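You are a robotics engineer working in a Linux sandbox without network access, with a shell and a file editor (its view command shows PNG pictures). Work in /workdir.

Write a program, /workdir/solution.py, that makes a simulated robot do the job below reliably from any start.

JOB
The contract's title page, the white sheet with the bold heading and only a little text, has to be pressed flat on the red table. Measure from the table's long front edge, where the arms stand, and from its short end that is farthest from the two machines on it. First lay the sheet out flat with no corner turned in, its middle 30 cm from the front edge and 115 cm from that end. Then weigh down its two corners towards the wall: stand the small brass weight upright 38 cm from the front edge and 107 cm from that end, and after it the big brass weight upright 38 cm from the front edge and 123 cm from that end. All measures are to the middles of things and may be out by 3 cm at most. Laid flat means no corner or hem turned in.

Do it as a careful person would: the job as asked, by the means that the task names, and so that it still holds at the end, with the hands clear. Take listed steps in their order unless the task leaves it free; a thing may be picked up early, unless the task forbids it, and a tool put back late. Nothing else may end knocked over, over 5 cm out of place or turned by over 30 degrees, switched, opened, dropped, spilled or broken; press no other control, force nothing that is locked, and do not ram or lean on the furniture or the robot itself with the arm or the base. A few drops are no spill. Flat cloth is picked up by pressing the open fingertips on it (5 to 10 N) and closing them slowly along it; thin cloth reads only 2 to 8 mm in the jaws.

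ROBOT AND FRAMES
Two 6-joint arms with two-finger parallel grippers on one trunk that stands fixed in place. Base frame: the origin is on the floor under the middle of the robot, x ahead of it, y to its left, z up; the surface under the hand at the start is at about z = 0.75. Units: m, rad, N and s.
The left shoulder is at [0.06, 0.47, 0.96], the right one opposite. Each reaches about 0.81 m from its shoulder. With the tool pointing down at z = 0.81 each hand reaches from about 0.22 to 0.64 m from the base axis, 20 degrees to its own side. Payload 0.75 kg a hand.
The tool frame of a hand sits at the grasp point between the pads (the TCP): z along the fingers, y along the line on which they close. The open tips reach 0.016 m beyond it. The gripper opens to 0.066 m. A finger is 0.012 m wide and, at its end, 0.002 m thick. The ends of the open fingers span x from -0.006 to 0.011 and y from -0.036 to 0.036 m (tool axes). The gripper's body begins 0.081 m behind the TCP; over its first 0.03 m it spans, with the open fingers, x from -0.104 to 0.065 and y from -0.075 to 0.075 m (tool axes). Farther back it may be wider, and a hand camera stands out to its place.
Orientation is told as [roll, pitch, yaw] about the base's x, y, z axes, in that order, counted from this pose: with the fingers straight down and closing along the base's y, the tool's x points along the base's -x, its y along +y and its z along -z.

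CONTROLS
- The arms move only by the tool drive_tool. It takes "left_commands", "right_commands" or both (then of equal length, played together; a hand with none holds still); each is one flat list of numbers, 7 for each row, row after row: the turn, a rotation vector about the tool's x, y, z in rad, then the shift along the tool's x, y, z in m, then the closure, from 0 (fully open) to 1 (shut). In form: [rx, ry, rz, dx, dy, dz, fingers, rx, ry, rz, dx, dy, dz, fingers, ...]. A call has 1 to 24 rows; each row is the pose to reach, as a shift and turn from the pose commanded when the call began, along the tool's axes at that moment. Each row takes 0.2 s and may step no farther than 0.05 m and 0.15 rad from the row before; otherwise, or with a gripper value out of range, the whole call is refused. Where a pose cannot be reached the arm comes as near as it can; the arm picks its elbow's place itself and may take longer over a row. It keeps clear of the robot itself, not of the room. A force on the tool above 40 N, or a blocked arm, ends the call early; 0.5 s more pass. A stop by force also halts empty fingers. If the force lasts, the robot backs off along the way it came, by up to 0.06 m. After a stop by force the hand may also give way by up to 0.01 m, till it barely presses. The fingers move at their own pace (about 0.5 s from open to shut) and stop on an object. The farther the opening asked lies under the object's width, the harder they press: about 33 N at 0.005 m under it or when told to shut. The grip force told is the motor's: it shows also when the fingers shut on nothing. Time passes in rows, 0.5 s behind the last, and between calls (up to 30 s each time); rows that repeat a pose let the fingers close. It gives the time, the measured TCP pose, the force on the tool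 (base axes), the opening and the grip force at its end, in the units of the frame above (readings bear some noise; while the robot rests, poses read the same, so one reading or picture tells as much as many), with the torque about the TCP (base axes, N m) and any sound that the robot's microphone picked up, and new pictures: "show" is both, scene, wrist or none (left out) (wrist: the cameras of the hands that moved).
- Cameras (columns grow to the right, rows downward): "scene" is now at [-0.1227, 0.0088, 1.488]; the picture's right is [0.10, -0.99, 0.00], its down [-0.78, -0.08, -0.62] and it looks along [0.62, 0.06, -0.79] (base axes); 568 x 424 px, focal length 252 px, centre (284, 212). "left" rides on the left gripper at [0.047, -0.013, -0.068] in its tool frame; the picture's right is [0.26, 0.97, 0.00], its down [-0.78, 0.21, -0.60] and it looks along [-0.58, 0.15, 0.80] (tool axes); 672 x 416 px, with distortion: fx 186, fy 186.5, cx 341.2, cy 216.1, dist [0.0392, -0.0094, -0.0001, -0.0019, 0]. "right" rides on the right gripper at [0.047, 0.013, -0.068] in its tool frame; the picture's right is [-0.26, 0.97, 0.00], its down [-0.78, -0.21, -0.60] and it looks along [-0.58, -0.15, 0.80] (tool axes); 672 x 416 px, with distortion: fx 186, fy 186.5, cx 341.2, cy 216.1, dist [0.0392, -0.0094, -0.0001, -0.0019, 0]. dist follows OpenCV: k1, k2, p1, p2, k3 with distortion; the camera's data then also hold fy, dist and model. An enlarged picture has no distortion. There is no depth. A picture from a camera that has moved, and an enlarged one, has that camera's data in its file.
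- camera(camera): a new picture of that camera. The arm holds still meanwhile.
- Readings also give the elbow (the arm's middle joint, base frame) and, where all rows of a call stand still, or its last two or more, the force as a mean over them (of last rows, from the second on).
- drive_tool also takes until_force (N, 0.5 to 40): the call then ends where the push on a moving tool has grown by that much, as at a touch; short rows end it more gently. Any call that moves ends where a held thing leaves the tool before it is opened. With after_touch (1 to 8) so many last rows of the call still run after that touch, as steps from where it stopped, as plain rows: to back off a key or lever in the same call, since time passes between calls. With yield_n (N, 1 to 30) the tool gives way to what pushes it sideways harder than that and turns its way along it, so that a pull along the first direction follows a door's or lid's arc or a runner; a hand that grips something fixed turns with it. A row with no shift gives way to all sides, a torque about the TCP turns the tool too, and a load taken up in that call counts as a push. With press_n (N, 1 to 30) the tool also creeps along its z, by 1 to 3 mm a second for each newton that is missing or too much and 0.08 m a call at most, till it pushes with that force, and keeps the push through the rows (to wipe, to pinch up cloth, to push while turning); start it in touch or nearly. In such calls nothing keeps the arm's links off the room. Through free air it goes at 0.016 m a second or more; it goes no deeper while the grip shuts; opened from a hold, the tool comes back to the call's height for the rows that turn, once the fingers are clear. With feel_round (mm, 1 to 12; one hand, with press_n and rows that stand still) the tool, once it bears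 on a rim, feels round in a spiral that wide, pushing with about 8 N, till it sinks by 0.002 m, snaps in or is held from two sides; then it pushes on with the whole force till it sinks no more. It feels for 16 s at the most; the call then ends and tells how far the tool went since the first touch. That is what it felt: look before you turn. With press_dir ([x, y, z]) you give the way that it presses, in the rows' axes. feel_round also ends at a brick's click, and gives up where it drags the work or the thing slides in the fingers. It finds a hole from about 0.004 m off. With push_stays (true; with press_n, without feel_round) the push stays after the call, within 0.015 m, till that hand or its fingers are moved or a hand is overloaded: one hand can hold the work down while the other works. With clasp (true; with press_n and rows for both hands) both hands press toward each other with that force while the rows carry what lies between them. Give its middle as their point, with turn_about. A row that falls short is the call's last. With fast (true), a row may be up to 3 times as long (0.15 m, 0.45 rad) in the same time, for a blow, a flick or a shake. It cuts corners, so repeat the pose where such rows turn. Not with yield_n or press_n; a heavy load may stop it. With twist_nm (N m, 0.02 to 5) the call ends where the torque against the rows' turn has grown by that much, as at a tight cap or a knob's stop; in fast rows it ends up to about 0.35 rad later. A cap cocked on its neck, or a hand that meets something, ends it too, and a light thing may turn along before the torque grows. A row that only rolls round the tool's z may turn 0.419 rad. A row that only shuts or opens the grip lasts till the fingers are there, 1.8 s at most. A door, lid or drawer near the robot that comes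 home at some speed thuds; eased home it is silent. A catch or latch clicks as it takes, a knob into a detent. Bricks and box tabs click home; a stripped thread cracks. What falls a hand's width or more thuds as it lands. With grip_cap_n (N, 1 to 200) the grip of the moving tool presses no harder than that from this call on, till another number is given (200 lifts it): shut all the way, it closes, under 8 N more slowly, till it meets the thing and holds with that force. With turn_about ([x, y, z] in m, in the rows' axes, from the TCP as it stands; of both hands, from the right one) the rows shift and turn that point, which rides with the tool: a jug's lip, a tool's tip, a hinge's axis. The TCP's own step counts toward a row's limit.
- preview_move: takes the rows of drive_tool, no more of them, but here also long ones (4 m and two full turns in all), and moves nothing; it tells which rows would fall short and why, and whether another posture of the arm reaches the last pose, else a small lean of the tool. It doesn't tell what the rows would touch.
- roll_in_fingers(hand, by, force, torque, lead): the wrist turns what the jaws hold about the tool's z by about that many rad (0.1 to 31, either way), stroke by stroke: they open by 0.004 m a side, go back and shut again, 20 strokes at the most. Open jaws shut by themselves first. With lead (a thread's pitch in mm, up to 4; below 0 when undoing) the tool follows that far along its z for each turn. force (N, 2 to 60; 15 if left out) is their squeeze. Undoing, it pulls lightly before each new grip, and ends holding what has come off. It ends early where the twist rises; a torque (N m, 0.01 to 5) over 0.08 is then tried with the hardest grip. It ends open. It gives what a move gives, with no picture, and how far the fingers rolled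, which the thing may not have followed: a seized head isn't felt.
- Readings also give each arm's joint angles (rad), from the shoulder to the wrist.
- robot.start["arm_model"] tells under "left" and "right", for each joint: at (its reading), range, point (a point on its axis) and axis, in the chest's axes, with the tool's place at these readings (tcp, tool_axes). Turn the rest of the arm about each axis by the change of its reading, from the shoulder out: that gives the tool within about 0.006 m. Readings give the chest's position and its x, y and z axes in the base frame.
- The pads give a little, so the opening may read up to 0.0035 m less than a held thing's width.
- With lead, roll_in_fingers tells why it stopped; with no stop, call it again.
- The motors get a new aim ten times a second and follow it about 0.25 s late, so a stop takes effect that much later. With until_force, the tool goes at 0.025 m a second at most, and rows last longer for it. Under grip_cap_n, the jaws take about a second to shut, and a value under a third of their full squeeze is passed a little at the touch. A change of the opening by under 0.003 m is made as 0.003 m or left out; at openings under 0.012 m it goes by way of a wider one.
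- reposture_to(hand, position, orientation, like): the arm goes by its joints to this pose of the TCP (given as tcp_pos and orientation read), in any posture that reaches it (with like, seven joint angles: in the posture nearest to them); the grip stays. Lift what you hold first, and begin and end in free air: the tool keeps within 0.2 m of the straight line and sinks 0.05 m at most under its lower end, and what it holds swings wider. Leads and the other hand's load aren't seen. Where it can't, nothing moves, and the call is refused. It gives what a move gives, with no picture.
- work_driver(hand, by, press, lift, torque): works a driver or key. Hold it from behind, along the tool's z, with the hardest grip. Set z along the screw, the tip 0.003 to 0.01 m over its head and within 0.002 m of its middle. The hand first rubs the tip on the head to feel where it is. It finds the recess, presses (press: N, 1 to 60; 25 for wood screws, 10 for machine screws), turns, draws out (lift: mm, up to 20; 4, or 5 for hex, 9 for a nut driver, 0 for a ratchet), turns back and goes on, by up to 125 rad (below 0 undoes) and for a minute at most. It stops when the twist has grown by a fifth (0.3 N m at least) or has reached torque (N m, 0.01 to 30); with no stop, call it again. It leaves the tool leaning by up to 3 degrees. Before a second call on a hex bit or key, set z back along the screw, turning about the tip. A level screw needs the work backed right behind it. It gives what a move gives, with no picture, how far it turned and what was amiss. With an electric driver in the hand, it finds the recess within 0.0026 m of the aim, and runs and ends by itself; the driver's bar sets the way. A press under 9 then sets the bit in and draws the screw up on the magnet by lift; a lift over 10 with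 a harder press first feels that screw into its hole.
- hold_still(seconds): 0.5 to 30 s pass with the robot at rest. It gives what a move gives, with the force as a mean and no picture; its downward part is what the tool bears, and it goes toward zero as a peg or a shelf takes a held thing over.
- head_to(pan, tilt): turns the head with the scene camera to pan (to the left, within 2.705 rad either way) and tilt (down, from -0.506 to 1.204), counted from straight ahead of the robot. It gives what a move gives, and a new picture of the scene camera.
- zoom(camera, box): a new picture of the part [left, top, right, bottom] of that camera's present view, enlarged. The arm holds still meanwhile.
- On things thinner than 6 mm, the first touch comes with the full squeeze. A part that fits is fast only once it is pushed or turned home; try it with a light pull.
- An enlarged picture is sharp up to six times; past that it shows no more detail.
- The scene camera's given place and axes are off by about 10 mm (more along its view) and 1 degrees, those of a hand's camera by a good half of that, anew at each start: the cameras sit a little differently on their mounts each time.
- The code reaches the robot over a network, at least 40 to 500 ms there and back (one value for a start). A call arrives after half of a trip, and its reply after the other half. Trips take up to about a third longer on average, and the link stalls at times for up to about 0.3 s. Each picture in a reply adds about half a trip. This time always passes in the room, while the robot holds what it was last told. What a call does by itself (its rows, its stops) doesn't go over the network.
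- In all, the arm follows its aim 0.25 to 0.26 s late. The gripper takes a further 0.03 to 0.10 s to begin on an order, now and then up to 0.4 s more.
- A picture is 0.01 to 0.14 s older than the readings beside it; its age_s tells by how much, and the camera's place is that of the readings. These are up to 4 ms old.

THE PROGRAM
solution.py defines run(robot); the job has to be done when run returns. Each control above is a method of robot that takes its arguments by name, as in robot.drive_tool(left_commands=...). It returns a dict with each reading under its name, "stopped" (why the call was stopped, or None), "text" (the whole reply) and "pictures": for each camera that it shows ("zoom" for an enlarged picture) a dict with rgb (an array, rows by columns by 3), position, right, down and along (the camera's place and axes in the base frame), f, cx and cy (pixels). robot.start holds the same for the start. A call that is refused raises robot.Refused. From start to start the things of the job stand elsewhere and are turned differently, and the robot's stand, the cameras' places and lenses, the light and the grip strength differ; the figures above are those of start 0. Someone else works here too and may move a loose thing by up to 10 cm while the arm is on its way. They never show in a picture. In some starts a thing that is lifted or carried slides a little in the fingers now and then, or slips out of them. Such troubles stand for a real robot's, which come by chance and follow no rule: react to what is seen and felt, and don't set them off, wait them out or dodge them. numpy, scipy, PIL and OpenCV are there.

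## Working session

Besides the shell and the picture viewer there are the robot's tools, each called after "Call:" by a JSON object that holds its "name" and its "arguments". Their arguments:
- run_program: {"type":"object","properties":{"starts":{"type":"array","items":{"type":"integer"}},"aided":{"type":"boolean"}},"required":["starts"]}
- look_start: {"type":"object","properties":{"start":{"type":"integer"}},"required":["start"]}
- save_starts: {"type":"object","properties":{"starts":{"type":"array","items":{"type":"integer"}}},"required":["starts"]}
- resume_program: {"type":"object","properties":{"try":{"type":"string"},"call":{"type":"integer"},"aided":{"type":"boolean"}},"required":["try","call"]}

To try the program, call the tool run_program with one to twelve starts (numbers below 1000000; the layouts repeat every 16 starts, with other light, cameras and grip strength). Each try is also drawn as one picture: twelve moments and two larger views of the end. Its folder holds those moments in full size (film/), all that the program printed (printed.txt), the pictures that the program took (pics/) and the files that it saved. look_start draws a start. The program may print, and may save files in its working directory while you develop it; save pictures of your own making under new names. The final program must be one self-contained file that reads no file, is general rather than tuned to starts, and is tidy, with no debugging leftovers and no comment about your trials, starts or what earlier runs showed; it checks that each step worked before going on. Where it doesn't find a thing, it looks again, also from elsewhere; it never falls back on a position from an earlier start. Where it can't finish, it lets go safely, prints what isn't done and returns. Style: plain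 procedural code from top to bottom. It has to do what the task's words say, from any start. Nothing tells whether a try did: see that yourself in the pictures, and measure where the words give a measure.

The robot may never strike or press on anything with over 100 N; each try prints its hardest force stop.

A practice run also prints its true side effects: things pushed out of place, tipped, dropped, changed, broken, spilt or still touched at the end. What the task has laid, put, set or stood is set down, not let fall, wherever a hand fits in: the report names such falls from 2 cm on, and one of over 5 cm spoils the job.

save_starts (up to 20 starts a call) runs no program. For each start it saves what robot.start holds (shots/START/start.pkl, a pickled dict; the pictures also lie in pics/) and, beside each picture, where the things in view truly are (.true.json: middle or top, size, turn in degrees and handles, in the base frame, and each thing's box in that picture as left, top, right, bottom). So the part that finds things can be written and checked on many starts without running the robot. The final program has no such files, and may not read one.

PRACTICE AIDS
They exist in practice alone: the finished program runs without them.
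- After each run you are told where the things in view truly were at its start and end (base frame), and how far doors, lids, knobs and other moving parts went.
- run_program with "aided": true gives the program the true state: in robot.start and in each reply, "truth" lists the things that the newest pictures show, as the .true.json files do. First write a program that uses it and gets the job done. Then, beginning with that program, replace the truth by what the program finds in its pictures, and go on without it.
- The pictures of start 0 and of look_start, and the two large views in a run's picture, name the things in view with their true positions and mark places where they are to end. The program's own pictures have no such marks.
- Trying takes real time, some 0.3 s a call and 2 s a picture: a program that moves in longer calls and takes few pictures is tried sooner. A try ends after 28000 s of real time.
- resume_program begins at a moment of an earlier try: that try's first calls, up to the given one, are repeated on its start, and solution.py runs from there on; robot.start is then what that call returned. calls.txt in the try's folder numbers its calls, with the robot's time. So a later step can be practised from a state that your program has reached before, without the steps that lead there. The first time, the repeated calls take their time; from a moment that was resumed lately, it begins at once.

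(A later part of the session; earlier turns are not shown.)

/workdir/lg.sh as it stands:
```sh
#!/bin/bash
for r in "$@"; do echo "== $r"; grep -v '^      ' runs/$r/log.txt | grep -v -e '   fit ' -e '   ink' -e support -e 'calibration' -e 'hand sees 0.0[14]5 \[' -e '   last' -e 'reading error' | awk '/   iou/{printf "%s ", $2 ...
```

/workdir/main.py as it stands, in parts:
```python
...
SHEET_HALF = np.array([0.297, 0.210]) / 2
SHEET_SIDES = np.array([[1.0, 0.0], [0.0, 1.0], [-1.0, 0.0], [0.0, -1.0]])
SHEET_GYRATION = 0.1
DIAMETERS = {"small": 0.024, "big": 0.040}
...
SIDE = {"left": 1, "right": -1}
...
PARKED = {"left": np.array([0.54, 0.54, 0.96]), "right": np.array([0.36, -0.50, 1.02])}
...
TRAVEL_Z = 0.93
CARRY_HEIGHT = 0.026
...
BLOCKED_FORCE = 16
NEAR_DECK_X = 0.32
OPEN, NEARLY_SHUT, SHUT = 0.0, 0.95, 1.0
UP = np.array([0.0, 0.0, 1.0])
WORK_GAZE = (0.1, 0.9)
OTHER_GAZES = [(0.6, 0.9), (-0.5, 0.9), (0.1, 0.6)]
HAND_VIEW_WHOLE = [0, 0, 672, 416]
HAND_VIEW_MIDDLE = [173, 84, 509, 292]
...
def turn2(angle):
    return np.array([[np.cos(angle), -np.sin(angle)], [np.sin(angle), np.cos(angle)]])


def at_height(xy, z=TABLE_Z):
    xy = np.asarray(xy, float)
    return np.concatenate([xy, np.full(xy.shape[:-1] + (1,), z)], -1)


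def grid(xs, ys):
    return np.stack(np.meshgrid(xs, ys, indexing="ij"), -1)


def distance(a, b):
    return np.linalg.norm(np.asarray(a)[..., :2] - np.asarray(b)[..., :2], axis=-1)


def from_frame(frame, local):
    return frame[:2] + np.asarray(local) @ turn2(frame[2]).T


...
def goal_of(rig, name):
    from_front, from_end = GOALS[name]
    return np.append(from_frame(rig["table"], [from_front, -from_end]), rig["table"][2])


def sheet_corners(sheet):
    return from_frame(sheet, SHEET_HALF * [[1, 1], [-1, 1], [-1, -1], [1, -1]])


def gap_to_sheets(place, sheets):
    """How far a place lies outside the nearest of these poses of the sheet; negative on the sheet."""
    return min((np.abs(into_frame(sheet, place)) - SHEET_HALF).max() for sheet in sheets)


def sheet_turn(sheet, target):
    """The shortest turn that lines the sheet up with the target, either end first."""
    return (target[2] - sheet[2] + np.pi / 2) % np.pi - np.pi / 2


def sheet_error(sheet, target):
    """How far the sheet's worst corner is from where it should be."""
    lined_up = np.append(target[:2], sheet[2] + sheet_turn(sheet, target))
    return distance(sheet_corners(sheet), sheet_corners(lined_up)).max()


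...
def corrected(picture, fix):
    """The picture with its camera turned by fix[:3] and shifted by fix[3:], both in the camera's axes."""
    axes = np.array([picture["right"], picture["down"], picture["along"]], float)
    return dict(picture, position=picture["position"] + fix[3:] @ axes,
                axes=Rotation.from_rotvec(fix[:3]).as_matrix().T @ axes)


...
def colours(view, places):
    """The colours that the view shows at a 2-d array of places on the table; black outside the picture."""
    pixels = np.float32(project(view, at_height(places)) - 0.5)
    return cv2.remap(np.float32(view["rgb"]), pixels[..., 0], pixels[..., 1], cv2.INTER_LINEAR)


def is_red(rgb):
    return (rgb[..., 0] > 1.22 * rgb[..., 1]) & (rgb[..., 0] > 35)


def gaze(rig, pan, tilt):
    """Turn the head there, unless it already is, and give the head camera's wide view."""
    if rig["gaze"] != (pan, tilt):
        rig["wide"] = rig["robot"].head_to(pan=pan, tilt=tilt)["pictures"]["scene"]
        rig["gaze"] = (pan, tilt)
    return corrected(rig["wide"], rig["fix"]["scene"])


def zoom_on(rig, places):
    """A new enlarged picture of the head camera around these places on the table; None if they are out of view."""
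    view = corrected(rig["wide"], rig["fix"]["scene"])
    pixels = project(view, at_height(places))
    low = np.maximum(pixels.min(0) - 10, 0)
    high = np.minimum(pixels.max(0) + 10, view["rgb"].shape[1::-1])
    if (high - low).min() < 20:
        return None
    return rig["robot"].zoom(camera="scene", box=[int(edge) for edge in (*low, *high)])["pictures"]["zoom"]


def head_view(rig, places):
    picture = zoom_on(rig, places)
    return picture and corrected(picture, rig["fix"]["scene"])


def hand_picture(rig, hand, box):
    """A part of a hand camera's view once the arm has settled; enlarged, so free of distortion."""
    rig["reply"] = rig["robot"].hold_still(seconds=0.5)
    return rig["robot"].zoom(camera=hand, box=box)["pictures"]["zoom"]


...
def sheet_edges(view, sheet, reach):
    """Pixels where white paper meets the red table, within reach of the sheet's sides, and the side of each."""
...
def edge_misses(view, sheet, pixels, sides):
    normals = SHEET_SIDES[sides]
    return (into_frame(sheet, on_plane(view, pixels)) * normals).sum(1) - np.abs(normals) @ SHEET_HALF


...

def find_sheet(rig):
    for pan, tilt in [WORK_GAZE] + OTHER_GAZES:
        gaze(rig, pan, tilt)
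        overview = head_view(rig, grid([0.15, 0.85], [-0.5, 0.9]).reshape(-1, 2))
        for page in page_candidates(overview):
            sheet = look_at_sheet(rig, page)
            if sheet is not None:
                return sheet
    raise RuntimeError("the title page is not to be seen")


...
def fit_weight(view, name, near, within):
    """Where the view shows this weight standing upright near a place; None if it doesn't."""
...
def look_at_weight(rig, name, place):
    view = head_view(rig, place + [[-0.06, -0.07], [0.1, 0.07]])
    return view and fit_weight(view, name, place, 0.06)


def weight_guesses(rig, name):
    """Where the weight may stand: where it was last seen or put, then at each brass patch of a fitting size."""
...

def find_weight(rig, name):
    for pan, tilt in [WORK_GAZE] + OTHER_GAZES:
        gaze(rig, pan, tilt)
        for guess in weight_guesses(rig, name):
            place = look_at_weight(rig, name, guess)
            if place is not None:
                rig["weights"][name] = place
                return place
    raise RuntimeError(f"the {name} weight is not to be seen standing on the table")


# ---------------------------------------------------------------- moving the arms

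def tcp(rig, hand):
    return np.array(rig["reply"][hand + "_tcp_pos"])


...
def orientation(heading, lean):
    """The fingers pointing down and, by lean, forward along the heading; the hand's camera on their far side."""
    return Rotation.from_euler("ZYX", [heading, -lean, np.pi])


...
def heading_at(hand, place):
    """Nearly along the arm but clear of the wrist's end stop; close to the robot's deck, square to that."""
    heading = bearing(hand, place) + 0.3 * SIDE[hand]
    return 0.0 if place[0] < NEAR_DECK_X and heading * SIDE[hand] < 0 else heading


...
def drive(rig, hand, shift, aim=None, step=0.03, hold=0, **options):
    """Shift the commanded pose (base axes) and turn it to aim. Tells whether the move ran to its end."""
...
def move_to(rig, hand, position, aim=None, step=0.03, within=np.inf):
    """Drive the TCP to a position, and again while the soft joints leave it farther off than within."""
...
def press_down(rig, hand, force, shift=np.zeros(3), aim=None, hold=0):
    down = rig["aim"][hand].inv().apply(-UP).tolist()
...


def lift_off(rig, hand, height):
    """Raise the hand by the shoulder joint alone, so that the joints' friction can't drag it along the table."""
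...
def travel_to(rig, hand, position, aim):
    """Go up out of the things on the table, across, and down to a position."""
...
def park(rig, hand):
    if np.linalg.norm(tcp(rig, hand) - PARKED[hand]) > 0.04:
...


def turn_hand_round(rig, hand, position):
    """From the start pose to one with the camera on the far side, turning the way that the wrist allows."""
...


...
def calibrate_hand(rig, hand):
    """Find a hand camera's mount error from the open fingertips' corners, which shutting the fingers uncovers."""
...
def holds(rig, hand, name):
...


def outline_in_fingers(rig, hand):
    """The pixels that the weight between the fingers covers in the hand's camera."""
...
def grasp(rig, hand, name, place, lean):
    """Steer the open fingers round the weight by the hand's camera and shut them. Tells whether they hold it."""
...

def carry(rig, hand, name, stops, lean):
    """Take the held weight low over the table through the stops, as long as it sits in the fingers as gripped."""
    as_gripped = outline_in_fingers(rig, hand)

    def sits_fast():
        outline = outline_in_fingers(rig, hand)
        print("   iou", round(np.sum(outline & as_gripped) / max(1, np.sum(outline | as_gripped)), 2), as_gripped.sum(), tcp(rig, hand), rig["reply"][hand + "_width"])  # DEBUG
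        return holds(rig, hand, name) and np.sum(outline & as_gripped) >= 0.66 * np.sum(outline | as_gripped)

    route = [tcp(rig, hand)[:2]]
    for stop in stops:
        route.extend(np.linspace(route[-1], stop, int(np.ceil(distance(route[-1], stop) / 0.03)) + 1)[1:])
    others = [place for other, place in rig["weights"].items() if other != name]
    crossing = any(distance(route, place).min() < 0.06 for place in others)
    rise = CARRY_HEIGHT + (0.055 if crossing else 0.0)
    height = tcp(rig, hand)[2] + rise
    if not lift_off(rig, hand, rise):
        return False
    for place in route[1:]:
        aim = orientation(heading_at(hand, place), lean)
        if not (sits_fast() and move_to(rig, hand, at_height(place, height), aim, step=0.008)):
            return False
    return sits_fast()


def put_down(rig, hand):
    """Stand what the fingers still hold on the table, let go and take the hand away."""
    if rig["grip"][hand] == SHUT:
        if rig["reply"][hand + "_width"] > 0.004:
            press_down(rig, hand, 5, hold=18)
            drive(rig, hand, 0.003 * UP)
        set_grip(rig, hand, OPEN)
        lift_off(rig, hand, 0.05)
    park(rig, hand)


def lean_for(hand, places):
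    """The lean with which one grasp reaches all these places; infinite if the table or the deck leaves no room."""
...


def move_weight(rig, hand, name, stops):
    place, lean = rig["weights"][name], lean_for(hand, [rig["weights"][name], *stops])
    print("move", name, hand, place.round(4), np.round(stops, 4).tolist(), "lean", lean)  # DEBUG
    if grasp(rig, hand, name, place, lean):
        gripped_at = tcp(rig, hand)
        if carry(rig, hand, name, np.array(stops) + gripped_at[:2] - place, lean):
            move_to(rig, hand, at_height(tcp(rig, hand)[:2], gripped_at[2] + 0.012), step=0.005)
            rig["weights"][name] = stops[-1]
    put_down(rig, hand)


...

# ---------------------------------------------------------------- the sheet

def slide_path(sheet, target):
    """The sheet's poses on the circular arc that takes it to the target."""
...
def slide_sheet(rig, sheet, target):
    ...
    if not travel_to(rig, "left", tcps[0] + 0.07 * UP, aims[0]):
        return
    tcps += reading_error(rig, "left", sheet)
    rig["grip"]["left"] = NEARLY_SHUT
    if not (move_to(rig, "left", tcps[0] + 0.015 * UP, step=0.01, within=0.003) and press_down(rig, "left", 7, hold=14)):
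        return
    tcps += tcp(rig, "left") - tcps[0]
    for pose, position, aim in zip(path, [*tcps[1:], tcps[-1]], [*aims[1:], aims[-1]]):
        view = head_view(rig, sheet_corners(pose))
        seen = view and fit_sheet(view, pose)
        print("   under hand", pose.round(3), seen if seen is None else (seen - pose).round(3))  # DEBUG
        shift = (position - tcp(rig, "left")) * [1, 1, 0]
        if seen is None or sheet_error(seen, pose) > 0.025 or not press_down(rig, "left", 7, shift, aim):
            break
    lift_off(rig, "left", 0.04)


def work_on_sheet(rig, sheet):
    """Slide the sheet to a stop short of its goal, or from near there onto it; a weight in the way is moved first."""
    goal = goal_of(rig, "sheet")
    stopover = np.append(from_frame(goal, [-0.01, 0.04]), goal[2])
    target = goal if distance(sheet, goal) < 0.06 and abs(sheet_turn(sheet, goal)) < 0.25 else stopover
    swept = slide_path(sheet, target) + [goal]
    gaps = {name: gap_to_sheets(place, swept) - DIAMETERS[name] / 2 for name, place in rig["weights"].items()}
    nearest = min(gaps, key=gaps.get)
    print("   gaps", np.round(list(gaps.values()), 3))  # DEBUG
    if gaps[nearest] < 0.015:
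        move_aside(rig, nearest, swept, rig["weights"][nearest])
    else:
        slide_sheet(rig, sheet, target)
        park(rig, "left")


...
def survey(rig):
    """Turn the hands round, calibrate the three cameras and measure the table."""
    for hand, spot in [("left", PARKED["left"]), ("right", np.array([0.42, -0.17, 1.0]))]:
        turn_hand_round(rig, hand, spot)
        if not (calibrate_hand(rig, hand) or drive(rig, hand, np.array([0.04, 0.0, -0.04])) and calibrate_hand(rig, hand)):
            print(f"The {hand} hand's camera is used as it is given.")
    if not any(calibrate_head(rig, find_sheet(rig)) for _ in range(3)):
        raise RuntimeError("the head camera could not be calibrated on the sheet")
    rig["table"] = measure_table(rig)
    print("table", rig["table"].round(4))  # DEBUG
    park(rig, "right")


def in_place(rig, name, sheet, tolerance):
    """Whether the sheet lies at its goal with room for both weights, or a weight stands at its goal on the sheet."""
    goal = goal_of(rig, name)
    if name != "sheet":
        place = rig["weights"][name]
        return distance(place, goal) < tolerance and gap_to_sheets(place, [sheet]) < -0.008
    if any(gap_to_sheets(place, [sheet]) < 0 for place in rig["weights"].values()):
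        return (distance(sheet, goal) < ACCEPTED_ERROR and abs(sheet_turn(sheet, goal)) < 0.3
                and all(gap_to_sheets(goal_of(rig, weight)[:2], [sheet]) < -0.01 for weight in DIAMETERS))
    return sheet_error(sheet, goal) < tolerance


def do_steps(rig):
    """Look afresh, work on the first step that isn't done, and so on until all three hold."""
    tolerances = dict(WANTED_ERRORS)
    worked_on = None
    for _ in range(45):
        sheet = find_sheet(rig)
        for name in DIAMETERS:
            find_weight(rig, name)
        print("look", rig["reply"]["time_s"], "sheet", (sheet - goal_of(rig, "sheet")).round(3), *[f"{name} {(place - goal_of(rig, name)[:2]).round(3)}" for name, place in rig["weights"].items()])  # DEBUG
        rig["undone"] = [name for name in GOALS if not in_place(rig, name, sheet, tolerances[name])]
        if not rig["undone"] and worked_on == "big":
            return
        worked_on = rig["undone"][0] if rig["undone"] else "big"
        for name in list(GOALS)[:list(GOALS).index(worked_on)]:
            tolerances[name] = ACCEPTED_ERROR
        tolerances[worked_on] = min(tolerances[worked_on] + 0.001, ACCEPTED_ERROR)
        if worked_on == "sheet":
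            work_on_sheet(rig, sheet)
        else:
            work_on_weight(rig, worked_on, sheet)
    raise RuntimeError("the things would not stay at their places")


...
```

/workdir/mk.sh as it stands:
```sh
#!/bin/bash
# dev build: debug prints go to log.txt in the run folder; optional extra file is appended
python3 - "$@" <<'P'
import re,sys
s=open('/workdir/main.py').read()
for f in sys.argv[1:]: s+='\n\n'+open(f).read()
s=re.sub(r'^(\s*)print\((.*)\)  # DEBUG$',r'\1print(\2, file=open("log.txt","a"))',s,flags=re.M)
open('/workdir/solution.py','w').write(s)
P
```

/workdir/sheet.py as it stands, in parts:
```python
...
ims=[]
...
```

```bash
cd /workdir && for s in 33 38 40 44 46 35; do ./lg.sh 019_start$s | grep -v -e 'under hand \[.*\] \[' -e gaps -e table -e 'hand sees 0.0 ' -e Done | cut -c1-130; done
```

```text
== 019_start33
  3.588e-01  3.389e-01  4.885e-01] 0.0003
look 52.6 sheet [-0.13   0.17   0.488] small [-0.327 -0.116] big [-0.341 -0.401]
   stroke spot [ 0.059 -0.051] target [0.478 0.209 0.   ] heading 0.21 lean 0.13
look 96.6 sheet [-0.01   0.033  0.06 ] small [-0.327 -0.115] big [-0.341 -0.402]
   stroke spot [ 0.038 -0.068] target [0.488 0.169 0.   ] heading -0.31 lean 0.26
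look 128.9 sheet [ 0.002 -0.006 -0.013] small [-0.327 -0.115] big [-0.341 -0.402]
move small left [0.2415 0.1337] [[0.4484, 0.2491], [0.5684, 0.2492]] lean 0.027586206896551727
0.94 0.94 0.89 0.8 0.77 0.75 0.74 0.73 0.73 0.74 0.75 0.78 0.8 0.78 
look 199.7 sheet [ 0.001 -0.006 -0.015] small [ 0.001 -0.003] big [-0.341 -0.402]
move big right [ 0.2278 -0.3128] [[0.3585, -0.0009]] lean 0.03448275862068966
0.97 0.97 0.98 0.97 0.98 0.97 0.96 0.97 0.96 0.9 0.89 0.89 0.88 
look 269.2 sheet [ 0.001 -0.006 -0.015] small [ 0.001 -0.003] big [-0.207 -0.083]
move big left [0.3613 0.006 ] [[0.4484, 0.0891], [0.5684, 0.0892]] lean 0.48482758620689653
0.98 0.98 
   !! stopped in row 4 (left hand): the held thing left the tool; the commanded pose is now the measured one []
look 317.4 sheet [ 0.001 -0.006 -0.017] small [-0.001 -0.003] big [-0.183 -0.045]
move big left [0.3856 0.0438] [[0.4484, 0.0891], [0.5684, 0.0892]] lean 0.48482758620689653
0.99 0.97 0.96 0.94 0.95 0.95 0.95 0.96 
look 383.7 sheet [ 0.001 -0.006 -0.015] small [ 0.001 -0.004] big [-0.001 -0.002]
== 019_start38
look 43.8 sheet [-0.129  0.171  0.488] small [-0.316 -0.109] big [-0.296 -0.445]
   stroke spot [ 0.059 -0.051] target [0.478 0.207 0.   ] heading 0.21 lean 0.13
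look 71.0 sheet [-0.089  0.126  0.508] small [-0.316 -0.11 ] big [-0.296 -0.445]
   stroke spot [ 0.069 -0.037] target [0.478 0.207 0.   ] heading 0.26 lean 0.13
look 95.7 sheet [-0.044  0.076  0.367] small [-0.315 -0.109] big [-0.296 -0.445]
   stroke spot [0.075 0.02 ] target [0.478 0.207 0.   ] heading 0.21 lean 0.03
look 118.9 sheet [-0.013  0.043  0.236] small [-0.315 -0.109] big [-0.296 -0.445]
   stroke spot [ 0.061 -0.048] target [0.488 0.167 0.   ] heading -0.09 lean 0.28
look 147.5 sheet [-0.001 -0.003  0.061] small [-0.315 -0.109] big [-0.296 -0.445]
move small left [0.2531 0.1378] [[0.4482, 0.247], [0.5682, 0.247]] lean 0.027586206896551727
0.59 
look 183.8 sheet [-0.001 -0.003  0.061] small [-0.306 -0.129] big [-0.296 -0.445]
move small left [0.2625 0.1185] [[0.4482, 0.247], [0.5682, 0.247]] lean 0.027586206896551727
   hand sees 0.045 None
look 195.6 sheet [-0.001 -0.003  0.061] small [-0.352 -0.04 ] big [-0.296 -0.445]
move small left [0.2166 0.2066] [[0.4482, 0.247], [0.5682, 0.247]] lean 0.027586206896551727
0.95 0.95 0.94 0.91 0.79 0.76 0.75 0.78 0.8 0.83 0.89 0.89 0.9 
look 251.2 sheet [-0.001 -0.003  0.061] small [0.009 0.002] big [-0.296 -0.445]
move big right [ 0.2722 -0.3581] [[0.3582, -0.023]] lean 0.0
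0.66 
look 283.5 sheet [-0.001 -0.003  0.061] small [0.011 0.002] big [-0.275 -0.433]
move big right [ 0.2931 -0.3456] [[0.3582, -0.023]] lean 0.0
0.98 0.98 0.99 0.98 0.93 0.79 0.78 0.78 0.77 0.77 0.77 0.77 
look 335.0 sheet [-0.001 -0.003  0.061] small [0.009 0.002] big [-0.208 -0.107]
move big left [ 0.3603 -0.0196] [[0.4482, 0.087], [0.5682, 0.087]] lean 0.48482758620689653
0.98 0.98 0.98 0.95 0.94 0.93 0.93 0.93 0.93 0.94 
look 392.4 sheet [-0.001 -0.003  0.062] small [0.008 0.002] big [ 0.002 -0.   ]
== 019_start40
look 56.9 sheet [-0.13   0.172  0.488] small [-0.344 -0.154] big [-0.321 -0.331]
   stroke spot [ 0.059 -0.051] target [0.478 0.157 0.   ] heading 0.14 lean 0.28
look 93.8 sheet [-0.07   0.112  0.403] small [-0.344 -0.154] big [-0.321 -0.331]
   stroke spot [ 0.069 -0.037] target [0.478 0.157 0.   ] heading 0.08 lean 0.28
look 127.7 sheet [-0.03   0.062  0.244] small [-0.344 -0.154] big [-0.321 -0.331]
   stroke spot [0.074 0.024] target [0.478 0.157 0.   ] heading 0.01 lean 0.13
look 158.8 sheet [-0.007  0.034  0.034] small [-0.344 -0.154] big [-0.321 -0.331]
   stroke spot [ 0.024 -0.074] target [0.488 0.117 0.   ] heading -0.42 lean 0.41
look 194.7 sheet [ 0.    -0.007  0.001] small [-0.344 -0.154] big [-0.321 -0.331]
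move small left [0.2241 0.0426] [[0.4479, 0.197], [0.5679, 0.197]] lean 0.14482758620689656
0.91 0.91 0.92 0.92 0.91 0.88 0.88 0.87 0.82 0.84 0.84 0.86 0.88 0.88 0.9 
look 275.5 sheet [ 0.    -0.007  0.001] small [ 0.006 -0.005] big [-0.321 -0.331]
move big right [ 0.2465 -0.2941] [[0.3579, -0.073]] lean 0.0
0.55 
look 318.6 sheet [ 0.    -0.007  0.001] small [ 0.004 -0.005] big [-0.307 -0.315]
move big right [ 0.2609 -0.2776] [[0.3579, -0.073]] lean 0.0
0.57 
look 361.9 sheet [ 0.    -0.007  0.001] small [ 0.005 -0.005] big [-0.294 -0.301]
move big right [ 0.2736 -0.2636] [[0.3579, -0.073]] lean 0.0
0.99 0.98 0.99 0.99 0.96 0.96 0.96 0.97 
look 424.8 sheet [ 0.    -0.007  0.001] small [ 0.004 -0.005] big [-0.208 -0.104]
move big left [ 0.3603 -0.0668] [[0.4479, 0.037], [0.5679, 0.037]] lean 0.6889655172413792
0.99 0.99 
   !! stopped in row 5 (left hand): the held thing left the tool; the commanded pose is now the measured one []
look 482.5 sheet [ 0.    -0.007  0.001] small [ 0.005 -0.005] big [-0.178 -0.08 ]
move big left [ 0.3897 -0.0429] [[0.4479, 0.037], [0.5679, 0.037]] lean 0.6889655172413792
0.97 0.74 0.74 0.74 0.73 0.75 0.74 0.73 0.73 
look 555.6 sheet [ 0.    -0.007  0.001] small [ 0.004 -0.005] big [-0.004 -0.002]
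== 019_start44
look 59.0 sheet [-0.129  0.173  0.488] small [-0.329 -0.184] big [-0.339 -0.461]
   stroke spot [ 0.058 -0.052] target [0.477 0.257 0.   ] heading 0.28 lean 0.0
look 100.8 sheet [-0.039  0.074  0.256] small [-0.33  -0.184] big [-0.338 -0.462]
   stroke spot [ 0.077 -0.014] target [0.477 0.257 0.   ] heading 0.13 lean 0.0
look 134.8 sheet [-0.008  0.035  0.017] small [-0.329 -0.184] big [-0.338 -0.462]
   stroke spot [ 0.022 -0.075] target [0.487 0.217 0.   ] heading -0.28 lean 0.05
look 165.8 sheet [-0.    -0.005  0.02 ] small [-0.331 -0.184] big [-0.338 -0.462]
move small left [0.2365 0.1127] [[0.4473, 0.2971], [0.5673, 0.2971]] lean 0.0
0.9 0.92 0.94 0.91 0.92 0.84 0.82 0.8 0.79 0.67 0.69 0.69 0.69 0.69 0.69 0.7 
look 250.6 sheet [-0.    -0.005  0.02 ] small [ 0.005 -0.003] big [-0.338 -0.462]
move big right [ 0.2297 -0.3248] [[0.3574, 0.027]] lean 0.15862068965517243
0.96 0.96 0.96 0.97 0.97 0.97 0.97 0.96 0.96 0.96 0.92 0.91 0.92 0.92 
look 329.4 sheet [-0.    -0.005  0.02 ] small [ 0.006 -0.003] big [-0.208 -0.103]
move big left [0.3597 0.0342] [[0.4473, 0.1371], [0.5673, 0.1371]] lean 0.3062068965517241
0.99 0.99 0.93 0.92 0.92 0.91 0.9 0.9 0.91 0.91 0.91 
look 409.3 sheet [-0.    -0.005  0.02 ] small [ 0.003 -0.003] big [ 0.003 -0.001]
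== 019_start46
look 51.8 sheet [-0.13   0.172  0.488] small [-0.295 -0.231] big [-0.321 -0.37 ]
   stroke spot [ 0.059 -0.051] target [0.479 0.159 0.   ] heading 0.14 lean 0.28
look 84.7 sheet [-0.073  0.114  0.366] small [-0.295 -0.231] big [-0.321 -0.37 ]
   stroke spot [ 0.067 -0.04 ] target [0.479 0.159 0.   ] heading 0.04 lean 0.28
look 116.3 sheet [-0.033  0.063  0.265] small [-0.296 -0.231] big [-0.321 -0.37 ]
   stroke spot [0.074 0.025] target [0.479 0.159 0.   ] heading 0.04 lean 0.13
look 147.2 sheet [-0.007  0.032  0.096] small [-0.295 -0.231] big [-0.321 -0.37 ]
   stroke spot [ 0.04  -0.067] target [0.489 0.119 0.   ] heading -0.33 lean 0.43
   under hand [0.483 0.151 0.097] None
look 172.5 sheet [-0.004  0.03   0.098] small [-0.297 -0.231] big [-0.321 -0.37 ]
   stroke spot [ 0.038 -0.068] target [0.489 0.119 0.   ] heading -0.33 lean 0.43
   under hand [0.485 0.149 0.098] None
look 200.1 sheet [0.    0.025 0.109] small [-0.295 -0.231] big [-0.321 -0.37 ]
   stroke spot [ 0.039 -0.067] target [0.489 0.119 0.   ] heading -0.32 lean 0.43
look 233.1 sheet [-0.003 -0.011  0.052] small [-0.295 -0.231] big [-0.321 -0.37 ]
   stroke spot [-0.025  0.074] target [0.489 0.119 0.   ] heading -0.25 lean 0.0
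look 259.4 sheet [ 0.003  0.004 -0.013] small [-0.297 -0.231] big [-0.321 -0.37 ]
move small left [ 0.2724 -0.0315] [[0.4494, 0.1991], [0.5694, 0.1991]] lean 0.14482758620689656
   hand sees 0.045 None
look 277.7 sheet [ 0.003  0.004 -0.013] small [-0.203 -0.235] big [-0.321 -0.37 ]
move small left [ 0.3663 -0.0356] [[0.4494, 0.1991], [0.5694, 0.1991]] lean 0.22965517241379307
0.96 0.94 0.89 0.77 0.78 0.78 0.78 0.78 0.78 0.77 0.77 0.77 0.78 0.78 0.78 
look 356.7 sheet [ 0.003  0.004 -0.013] small [ 0.005 -0.001] big [-0.321 -0.37 ]
move big right [ 0.2488 -0.3313] [[0.3595, -0.0509]] lean 0.0
0.99 0.95 0.98 0.98 0.99 0.99 0.98 0.98 0.97 0.97 0.97 0.96 
look 421.7 sheet [ 0.003  0.004 -0.013] small [0.004 0.   ] big [-0.209 -0.085]
move big left [ 0.3601 -0.0456] [[0.4495, 0.0391], [0.5695, 0.0391]] lean 0.6889655172413792
0.99 0.99 0.98 0.98 0.97 0.97 0.97 0.97 0.97 0.97 0.97 
look 488.9 sheet [ 0.003  0.003 -0.012] small [ 0.003 -0.   ] big [ 0.001 -0.001]
== 019_start35
look 43.3 sheet [-0.13   0.171  0.488] small [-0.284 -0.173] big [-0.259 -0.498]
   stroke spot [ 0.059 -0.051] target [0.479 0.207 0.   ] heading 0.21 lean 0.13
look 69.9 sheet [-0.071  0.113  0.375] small [-0.283 -0.173] big [-0.259 -0.498]
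   stroke spot [ 0.067 -0.04 ] target [0.479 0.207 0.   ] heading 0.12 lean 0.13
look 94.1 sheet [-0.032  0.058  0.271] small [-0.283 -0.173] big [-0.259 -0.498]
   stroke spot [0.07  0.034] target [0.479 0.207 0.   ] heading 0.13 lean 0.0
look 115.3 sheet [-0.013  0.046  0.233] small [-0.285 -0.173] big [-0.259 -0.498]
   stroke spot [ 0.058 -0.052] target [0.489 0.167 0.   ] heading -0.1 lean 0.28
   under hand [0.486 0.183 0.078] None
look 140.0 sheet [-0.004  0.008  0.125] small [-0.284 -0.173] big [-0.259 -0.498]
   stroke spot [0.078 0.007] target [0.489 0.167 0.   ] heading -0.1 lean 0.2
look 164.7 sheet [ 0.003 -0.01   0.064] small [-0.283 -0.173] big [-0.259 -0.498]
   stroke spot [-0.073  0.029] target [0.489 0.167 0.   ] heading -0.29 lean 0.0
look 187.1 sheet [ 0.002  0.002 -0.005] small [-0.283 -0.173] big [-0.259 -0.498]
move small left [0.2855 0.0742] [[0.4489, 0.247], [0.5689, 0.247]] lean 0.03448275862068966
0.96 0.95 0.91 0.88 0.89 0.89 0.88 0.87 0.87 0.88 0.89 0.89 0.89 
look 243.0 sheet [ 0.002  0.002 -0.004] small [0.009 0.001] big [-0.259 -0.498]
move big right [ 0.31   -0.4106] [[0.3589, -0.003]] lean 0.027586206896551727
0.99 0.97 0.98 0.98 0.96 0.96 0.97 0.98 0.97 0.97 0.97 0.96 0.96 0.95 0.97 
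look 300.8 sheet [ 0.002  0.002 -0.004] small [0.008 0.   ] big [-0.209 -0.083]
move big left [0.3594 0.0036] [[0.4489, 0.087], [0.5689, 0.087]] lean 0.48482758620689653
0.99 0.99 0.98 0.98 0.97 0.96 0.96 0.96 0.96 0.96 0.96 
look 355.7 sheet [ 0.002  0.002 -0.004] small [0.008 0.   ] big [ 0.002 -0.002]
```

```bash
cd /workdir && grep -n 'under hand \[0.483 0.151' -B2 runs/019_start46/log.txt | cut -c1-140; awk '$0 ~ /zoom/ && $0 ~ /16[0-9]\./' runs/019_start46/calls.txt | head -5; ls runs/019_start46/pics | wc -l; ls runs/019_start46/pics | sed -n '1,400p' | grep png | tr '\n' ' ' | cut -c1-1500
```

```text
95-      left 158.9 [-0.003  0.002 -0.003] [0.5231, 0.088, 0.7783] [0.002, 0.436, 2.814] [5.2, -5.7, 3.6] 0.0036 
96-      left 162.6 [0. 0. 0.] [0.5255, 0.0863, 0.767] [0.007, 0.454, 2.813] [-6.5, 5.9, 11.7] 0.0036 7
97:   under hand [0.483 0.151 0.097] None
115 162.9 s zoom
326
000_left.png 000_right.png 000_scene.png 006_zoom.png 010_zoom.png 017_zoom.png 020_zoom.png 022_scene.png 023_zoom.png 024_zoom.png 025_scene.png 026_zoom.png 027_scene.png 028_zoom.png 029_scene.png 030_zoom.png 031_scene.png 032_zoom.png 033_scene.png 034_zoom.png 035_scene.png 036_zoom.png 037_scene.png 038_zoom.png 039_zoom.png 041_scene.png 042_zoom.png 043_zoom.png 044_zoom.png 045_zoom.png 046_zoom.png 047_zoom.png 052_zoom.png 056_zoom.png 059_zoom.png 061_zoom.png 063_zoom.png 070_zoom.png 071_zoom.png 072_zoom.png 073_zoom.png 078_zoom.png 083_zoom.png 085_zoom.png 087_zoom.png 090_zoom.png 096_zoom.png 097_zoom.png 098_zoom.png 099_zoom.png 104_zoom.png 108_zoom.png 110_zoom.png 112_zoom.png 114_zoom.png 122_zoom.png 123_zoom.png 124_zoom.png 125_zoom.png 130_zoom.png 134_zoom.png 140_zoom.png 141_zoom.png 142_zoom.png 144_zoom.png 148_zoom.png 155_zoom.png 161_zoom.png 162_zoom.png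 163_zoom.png 164_zoom.png 169_zoom.png 176_zoom.png 178_zoom.png 180_zoom.png 187_zoom.png 188_zoom.png 189_zoom.png 190_zoom.png 194_zoom.png 198_zoom.png 200_zoom.png 207_zoom.png 208_zoom.png 209_zoom.png 210_zoom.png 214_zoom.png 218_zoom.png 221_zoom.png 222_zoom.png 223_zoom.png 224_zoom.png 225_zoom.png 226_zoom.png 231_zoom.png 235_zoom.png 241_zoom.png 245_zoom.png 249_zoom.png 251_left.png 254_left.png 256_left.png 258_left.png 260_left.png 263_left.png 265_left.png 267_left.png 269_left.png 271_left.png 273_left.png 275_left.png 277_left.png 279_left.png 282_left.png 284_lef
```

```bash
cd /workdir && sed -n '112,136p' runs/019_start46/calls.txt | tr '\n' ';'; python3 sheet.py pics/uh.png 3 0.5 runs/019_start46/pics/{112,114,134}_zoom.png
```

```text
112 157.9 s drive_tool;113 158.9 s drive_tool;114 162.6 s drive_tool;115 162.9 s zoom;116 165.2 s drive_tool;117 167.2 s drive_tool;118 169.6 s drive_tool;119 172.5 s drive_tool;120 172.8 s zoom;121 173.6 s zoom;122 174.1 s zoom;123 174.4 s zoom;124 177.8 s drive_tool;125 179.7 s drive_tool;126 181.0 s hold_still;127 181.2 s zoom;128 183.4 s drive_tool;129 184.3 s drive_tool;130 185.3 s drive_tool;131 186.2 s drive_tool;132 190.0 s drive_tool;133 190.3 s zoom;134 192.6 s drive_tool;135 194.5 s drive_tool;136 196.9 s drive_tool;
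```

View /workdir/pics/uh.png

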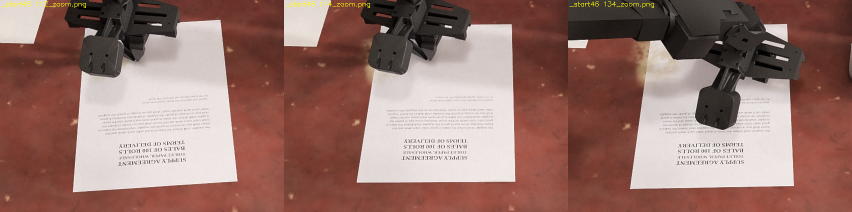

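```bash
cd /workdir && cat > t9.py <<'P'
import json,glob,numpy as np,re
from PIL import Image
from main import *
def load(p):
    j=json.load(open(p.replace('.png','.json'))); j=j.get('camera',j) if 'position' not in j else j
    d={k:(np.array(v) if isinstance(v,list) else v) for k,v in j.items()}; d['rgb']=np.array(Image.open(p).convert('RGB')); return d
if __name__=='__main__':
    log=open('runs/019_start46/log.txt').read()
    fix=np.array(re.search(r'   calibration \d \[(.*?)\]',log,re.S)[1].split(),float)[:6]
    for n in (134,):
        v=corrected(load(f'runs/019_start46/pics/{n}_zoom.png'),fix)
        pose=np.array([0.483,0.151,0.097])
        for reach in (0.04,0.025,0.015):
            px,sd=sheet_edges(v,pose,reach); print(n,reach,np.bincount(sd,minlength=4), np.percentile(np.abs(edge_misses(v,pose,px,sd)),90).round(4))
P
python3 t9.py; cat runs/019_start46/pics/134_zoom.json | head -c 400
```

```text
134 0.04 [ 0 24  5 18] 0.0035
134 0.025 [ 2 24 30 21] 0.0024
134 0.015 [ 4 27 30 22] 0.0024
{"position": [-0.1228, 0.0087, 1.4882], "right": [0.1019, -0.9948, 0.0], "down": [-0.7791, -0.0798, -0.6218], "along": [0.6185, 0.0633, -0.7832], "f": 1343.7, "cx": 379.7, "cy": 228.0, "age_s": 0.045}
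```

```bash
cd /workdir && python3 - <<'P'
s=open('main.py').read()
def rep(a,b):
    global s
    assert s.count(a)==1,(s.count(a),a)
    s=s.replace(a,b)
def between(a,b,new):
    global s
    i=s.index(a); j=s.index(b,i) if b else len(s)
    s=s[:i]+new+s[j:]

rep("pixels.min(0) - 10","pixels.min(0) - 15"); rep("pixels.max(0) + 10","pixels.max(0) + 15")
rep("NEAR_DECK_X = 0.32\n","NEAR_DECK_X = 0.32\nHANDOVER_Y = -0.1\n")
rep("HAND_VIEW_WHOLE =",'LOOKOUTS = [("left", (0.34, 0.1)), ("right", (0.34, -0.2)), ("right", (0.34, -0.42)), ("left", (0.4, 0.35))]\nHAND_VIEW_WHOLE =')

# sheet checks
rep('''def find_sheet(rig):''','''def lies_along(rig, sheet):
    """Whether those of the sheet's edges that show past the hand lie about where this pose has them."""
    view = head_view(rig, sheet_corners(sheet))
    pixels, sides = sheet_edges(view, sheet, 0.025)
    print("   under hand", sheet.round(3), np.bincount(sides, minlength=4), len(sides) and np.percentile(np.abs(edge_misses(view, sheet, pixels, sides)), 90).round(3))  # DEBUG
    return len(sides) >= 25 and np.percentile(np.abs(edge_misses(view, sheet, pixels, sides)), 90) < 0.014


def lies_flat(rig, sheet):
    """Whether the sheet covers the red table right into its four corners."""
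    view = head_view(rig, sheet_corners(sheet))
    inset = grid(np.arange(0.003, 0.011, 0.001), np.arange(0.003, 0.011, 0.001))
    corners = [colours(view, from_frame(sheet, (SHEET_HALF - inset) * signs)) for signs in CORNER_SIGNS]
    print("   corners red", [is_red(corner).mean().round(2) for corner in corners])  # DEBUG
    return all(is_red(corner).mean() < 0.6 for corner in corners)


def find_sheet(rig):''')
rep("SHEET_HALF * [[1, 1], [-1, 1], [-1, -1], [1, -1]])","SHEET_HALF * CORNER_SIGNS)")
rep("SHEET_GYRATION =","CORNER_SIGNS = np.array([[1, 1], [-1, 1], [-1, -1], [1, -1]])\nSHEET_GYRATION =")
between("        view = head_view(rig, sheet_corners(pose))","    lift_off(rig, \"left\", 0.04)",'''        if not (lies_along(rig, pose) and press_down(rig, "left", 7, (position - tcp(rig, "left")) * [1, 1, 0], aim)):
            break
''')
rep('''    target = goal if distance(sheet, goal) < 0.06 and abs(sheet_turn(sheet, goal)) < 0.25 else stopover
''','''    near = distance(sheet, goal) < 0.06 and abs(sheet_turn(sheet, goal)) < 0.25
    target = goal if near and lies_flat(rig, sheet) else stopover
''')
between("def in_place","def do_steps",'''def in_place(rig, name, sheet, tolerance):
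    """Whether the sheet lies flat at its goal, or a weight stands at its goal on the sheet."""
    goal = goal_of(rig, name)
    if name != "sheet":
        place = rig["weights"][name]
        return distance(place, goal) < tolerance and gap_to_sheets(place, [sheet]) < -0.008
    weighted = any(gap_to_sheets(place, [sheet]) < 0 for place in rig["weights"].values())
    error = distance(sheet, goal) if weighted else sheet_error(sheet, goal)
    has_room = all(gap_to_sheets(goal_of(rig, weight)[:2], [sheet]) < -0.01 for weight in DIAMETERS)
    return error < tolerance and has_room and lies_flat(rig, sheet)


''')

# weights: search from the hands
between("def find_weight","# ---------------------------------------------------------------- moving the arms",'''def spot_with_head(rig, name):
    for pan, tilt in [WORK_GAZE] + OTHER_GAZES:
        gaze(rig, pan, tilt)
        for guess in weight_guesses(rig, name):
            place = look_at_weight(rig, name, guess)
            if place is not None:
                return place
    return None


def spot_with_hands(rig, name):
    for hand, lookout in LOOKOUTS:
        travel_to(rig, hand, at_height(lookout, TRAVEL_Z), orientation(heading_at(hand, np.array(lookout)), 0.0))
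        view = corrected(hand_picture(rig, hand, HAND_VIEW_WHOLE), rig["fix"][hand])
        park(rig, hand)
        place = fit_weight(view, name, lookout, 0.2)
        if place is not None:
            return place
    return None


def find_weight(rig, name):
    """Look for a weight with the head's camera, then with those of the hands, and note where it stands."""
    for spot in (spot_with_head, spot_with_hands):
        place = spot(rig, name)
        if place is not None:
            rig["weights"][name] = place
            return
    raise RuntimeError(f"the {name} weight is not to be seen standing on the table")


''')

# carry along a route that avoids the other weight
between("def carry","def put_down",'''def route_through(stops, obstacle):
    """Places a short step apart along the stops, with a detour after the first where the obstacle is in the way."""
    routes = []
    for detour in [[]] + [[obstacle + 0.1 * turn2(angle)[:, 0]] for angle in (0.0, 0.8, -0.8, 1.5, -1.5)]:
        route = [stops[0]]
        for stop in [*detour, *stops[1:]]:
            route.extend(np.linspace(route[-1], stop, int(np.ceil(distance(route[-1], stop) / 0.03)) + 1)[1:])
        routes.append(np.array(route))
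    return max(routes, key=lambda route: min(distance(route, obstacle).min(), 0.065))


def carry(rig, hand, name, route, lean):
    """Take the held weight low over the table along the route, as long as it sits in the fingers as gripped."""
    as_gripped = outline_in_fingers(rig, hand)

    def sits_fast():
        outline = outline_in_fingers(rig, hand)
        print("   iou", round(np.sum(outline & as_gripped) / max(1, np.sum(outline | as_gripped)), 2), as_gripped.sum(), tcp(rig, hand), rig["reply"][hand + "_width"])  # DEBUG
        return holds(rig, hand, name) and np.sum(outline & as_gripped) >= 0.66 * np.sum(outline | as_gripped)

    height = tcp(rig, hand)[2] + CARRY_HEIGHT
    if not lift_off(rig, hand, CARRY_HEIGHT):
        return False
    for place in route[1:]:
        aim = orientation(heading_at(hand, place), lean)
        if not (sits_fast() and move_to(rig, hand, at_height(place, height), aim, step=0.008)):
            return False
    return sits_fast()


''')
between("def move_weight","# ---------------------------------------------------------------- the sheet\n\ndef slide_path",'''def other_weight(rig, name):
    return rig["weights"]["big" if name == "small" else "small"]


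def move_weight(rig, hand, name, stops):
    place = rig["weights"][name]
    lean = lean_for(hand, [place, *stops])
    print("move", name, hand, place.round(4), np.round(stops, 4).tolist(), "lean", round(lean, 2))  # DEBUG
    if grasp(rig, hand, name, place, lean):
        gripped_at = tcp(rig, hand)
        route = route_through([place, *stops], other_weight(rig, name)) + gripped_at[:2] - place
        if carry(rig, hand, name, route, lean):
            move_to(rig, hand, at_height(tcp(rig, hand)[:2], gripped_at[2] + 0.012), step=0.005)
            rig["weights"][name] = stops[-1]
    put_down(rig, hand)


def move_aside(rig, name, sheets, towards):
    """Stand a weight near the table's front, clear of the sheet and the other weight, where the left hand can
    later take it to its goal."""
    place = rig["weights"][name]
    strip = from_frame(rig["table"], grid(np.arange(0.07, 0.18, 0.02), np.arange(-1.7, -1.1, 0.02)).reshape(-1, 2))
    for spot in sorted(strip, key=lambda spot: distance(spot, towards)):
        hand = min(SIDE, key=lambda hand: lean_for(hand, [place, spot]))
        if (gap_to_sheets(spot, sheets) > 0.06 and distance(spot, other_weight(rig, name)) > 0.1
                and lean_for(hand, [place, spot]) < np.inf and goes_in_one_grasp(rig, name, spot)):
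            return move_weight(rig, hand, name, [spot])
    raise RuntimeError(f"the {name} weight is out of reach")


def goes_in_one_grasp(rig, name, place):
    return place[1] > HANDOVER_Y and lean_for("left", [place, goal_of(rig, name)]) < np.inf


def work_on_weight(rig, name, sheet):
    """Take a weight to its goal, or to a spot beside the sheet where one grasp can't reach both ends."""
    place, goal = rig["weights"][name], goal_of(rig, name)
    if goes_in_one_grasp(rig, name, place):
        run_up = [] if distance(place, goal) < 0.15 else [from_frame(goal, [-0.12, 0.0])]
        move_weight(rig, "left", name, [*run_up, goal[:2]])
    else:
        move_aside(rig, name, [sheet], goal)


''')
between('''    for hand, spot in [("left", PARKED''','''    if not any(calibrate_head''','''    for hand, spot in [("left", PARKED["left"]), ("right", np.array([0.42, -0.17, 1.0]))]:
        turn_hand_round(rig, hand, spot)
        for _ in range(3):
            if calibrate_hand(rig, hand):
                break
            drive(rig, hand, np.array([0.02, 0.0, -0.02]))
''')
open('main.py','w').write(s)
P
python3 -m pyflakes main.py; cat > exp4.py <<'P'
# experiment: after the job, move the goal so that the recovery paths run; also hide the weights from the head once
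_run = run
_do = do_steps
def do_steps(rig):
    global spot_with_head
    real = spot_with_head
    spot_with_head = lambda rig, name: None
    for name in DIAMETERS:
        find_weight(rig, name)
    print("by hands", rig["weights"])
    spot_with_head = real
    _do(rig)
    print("first done")
    rig["table"] = rig["table"] + [-0.015, 0.03, 0.0]
    _do(rig)
P
./mk.sh exp4.py; sed -i "s/-e 'reading error'/-e 'reading error' -e 'corners red' -e gaps/" lg.sh
```

```text
python3.13: No module named pyflakes
```

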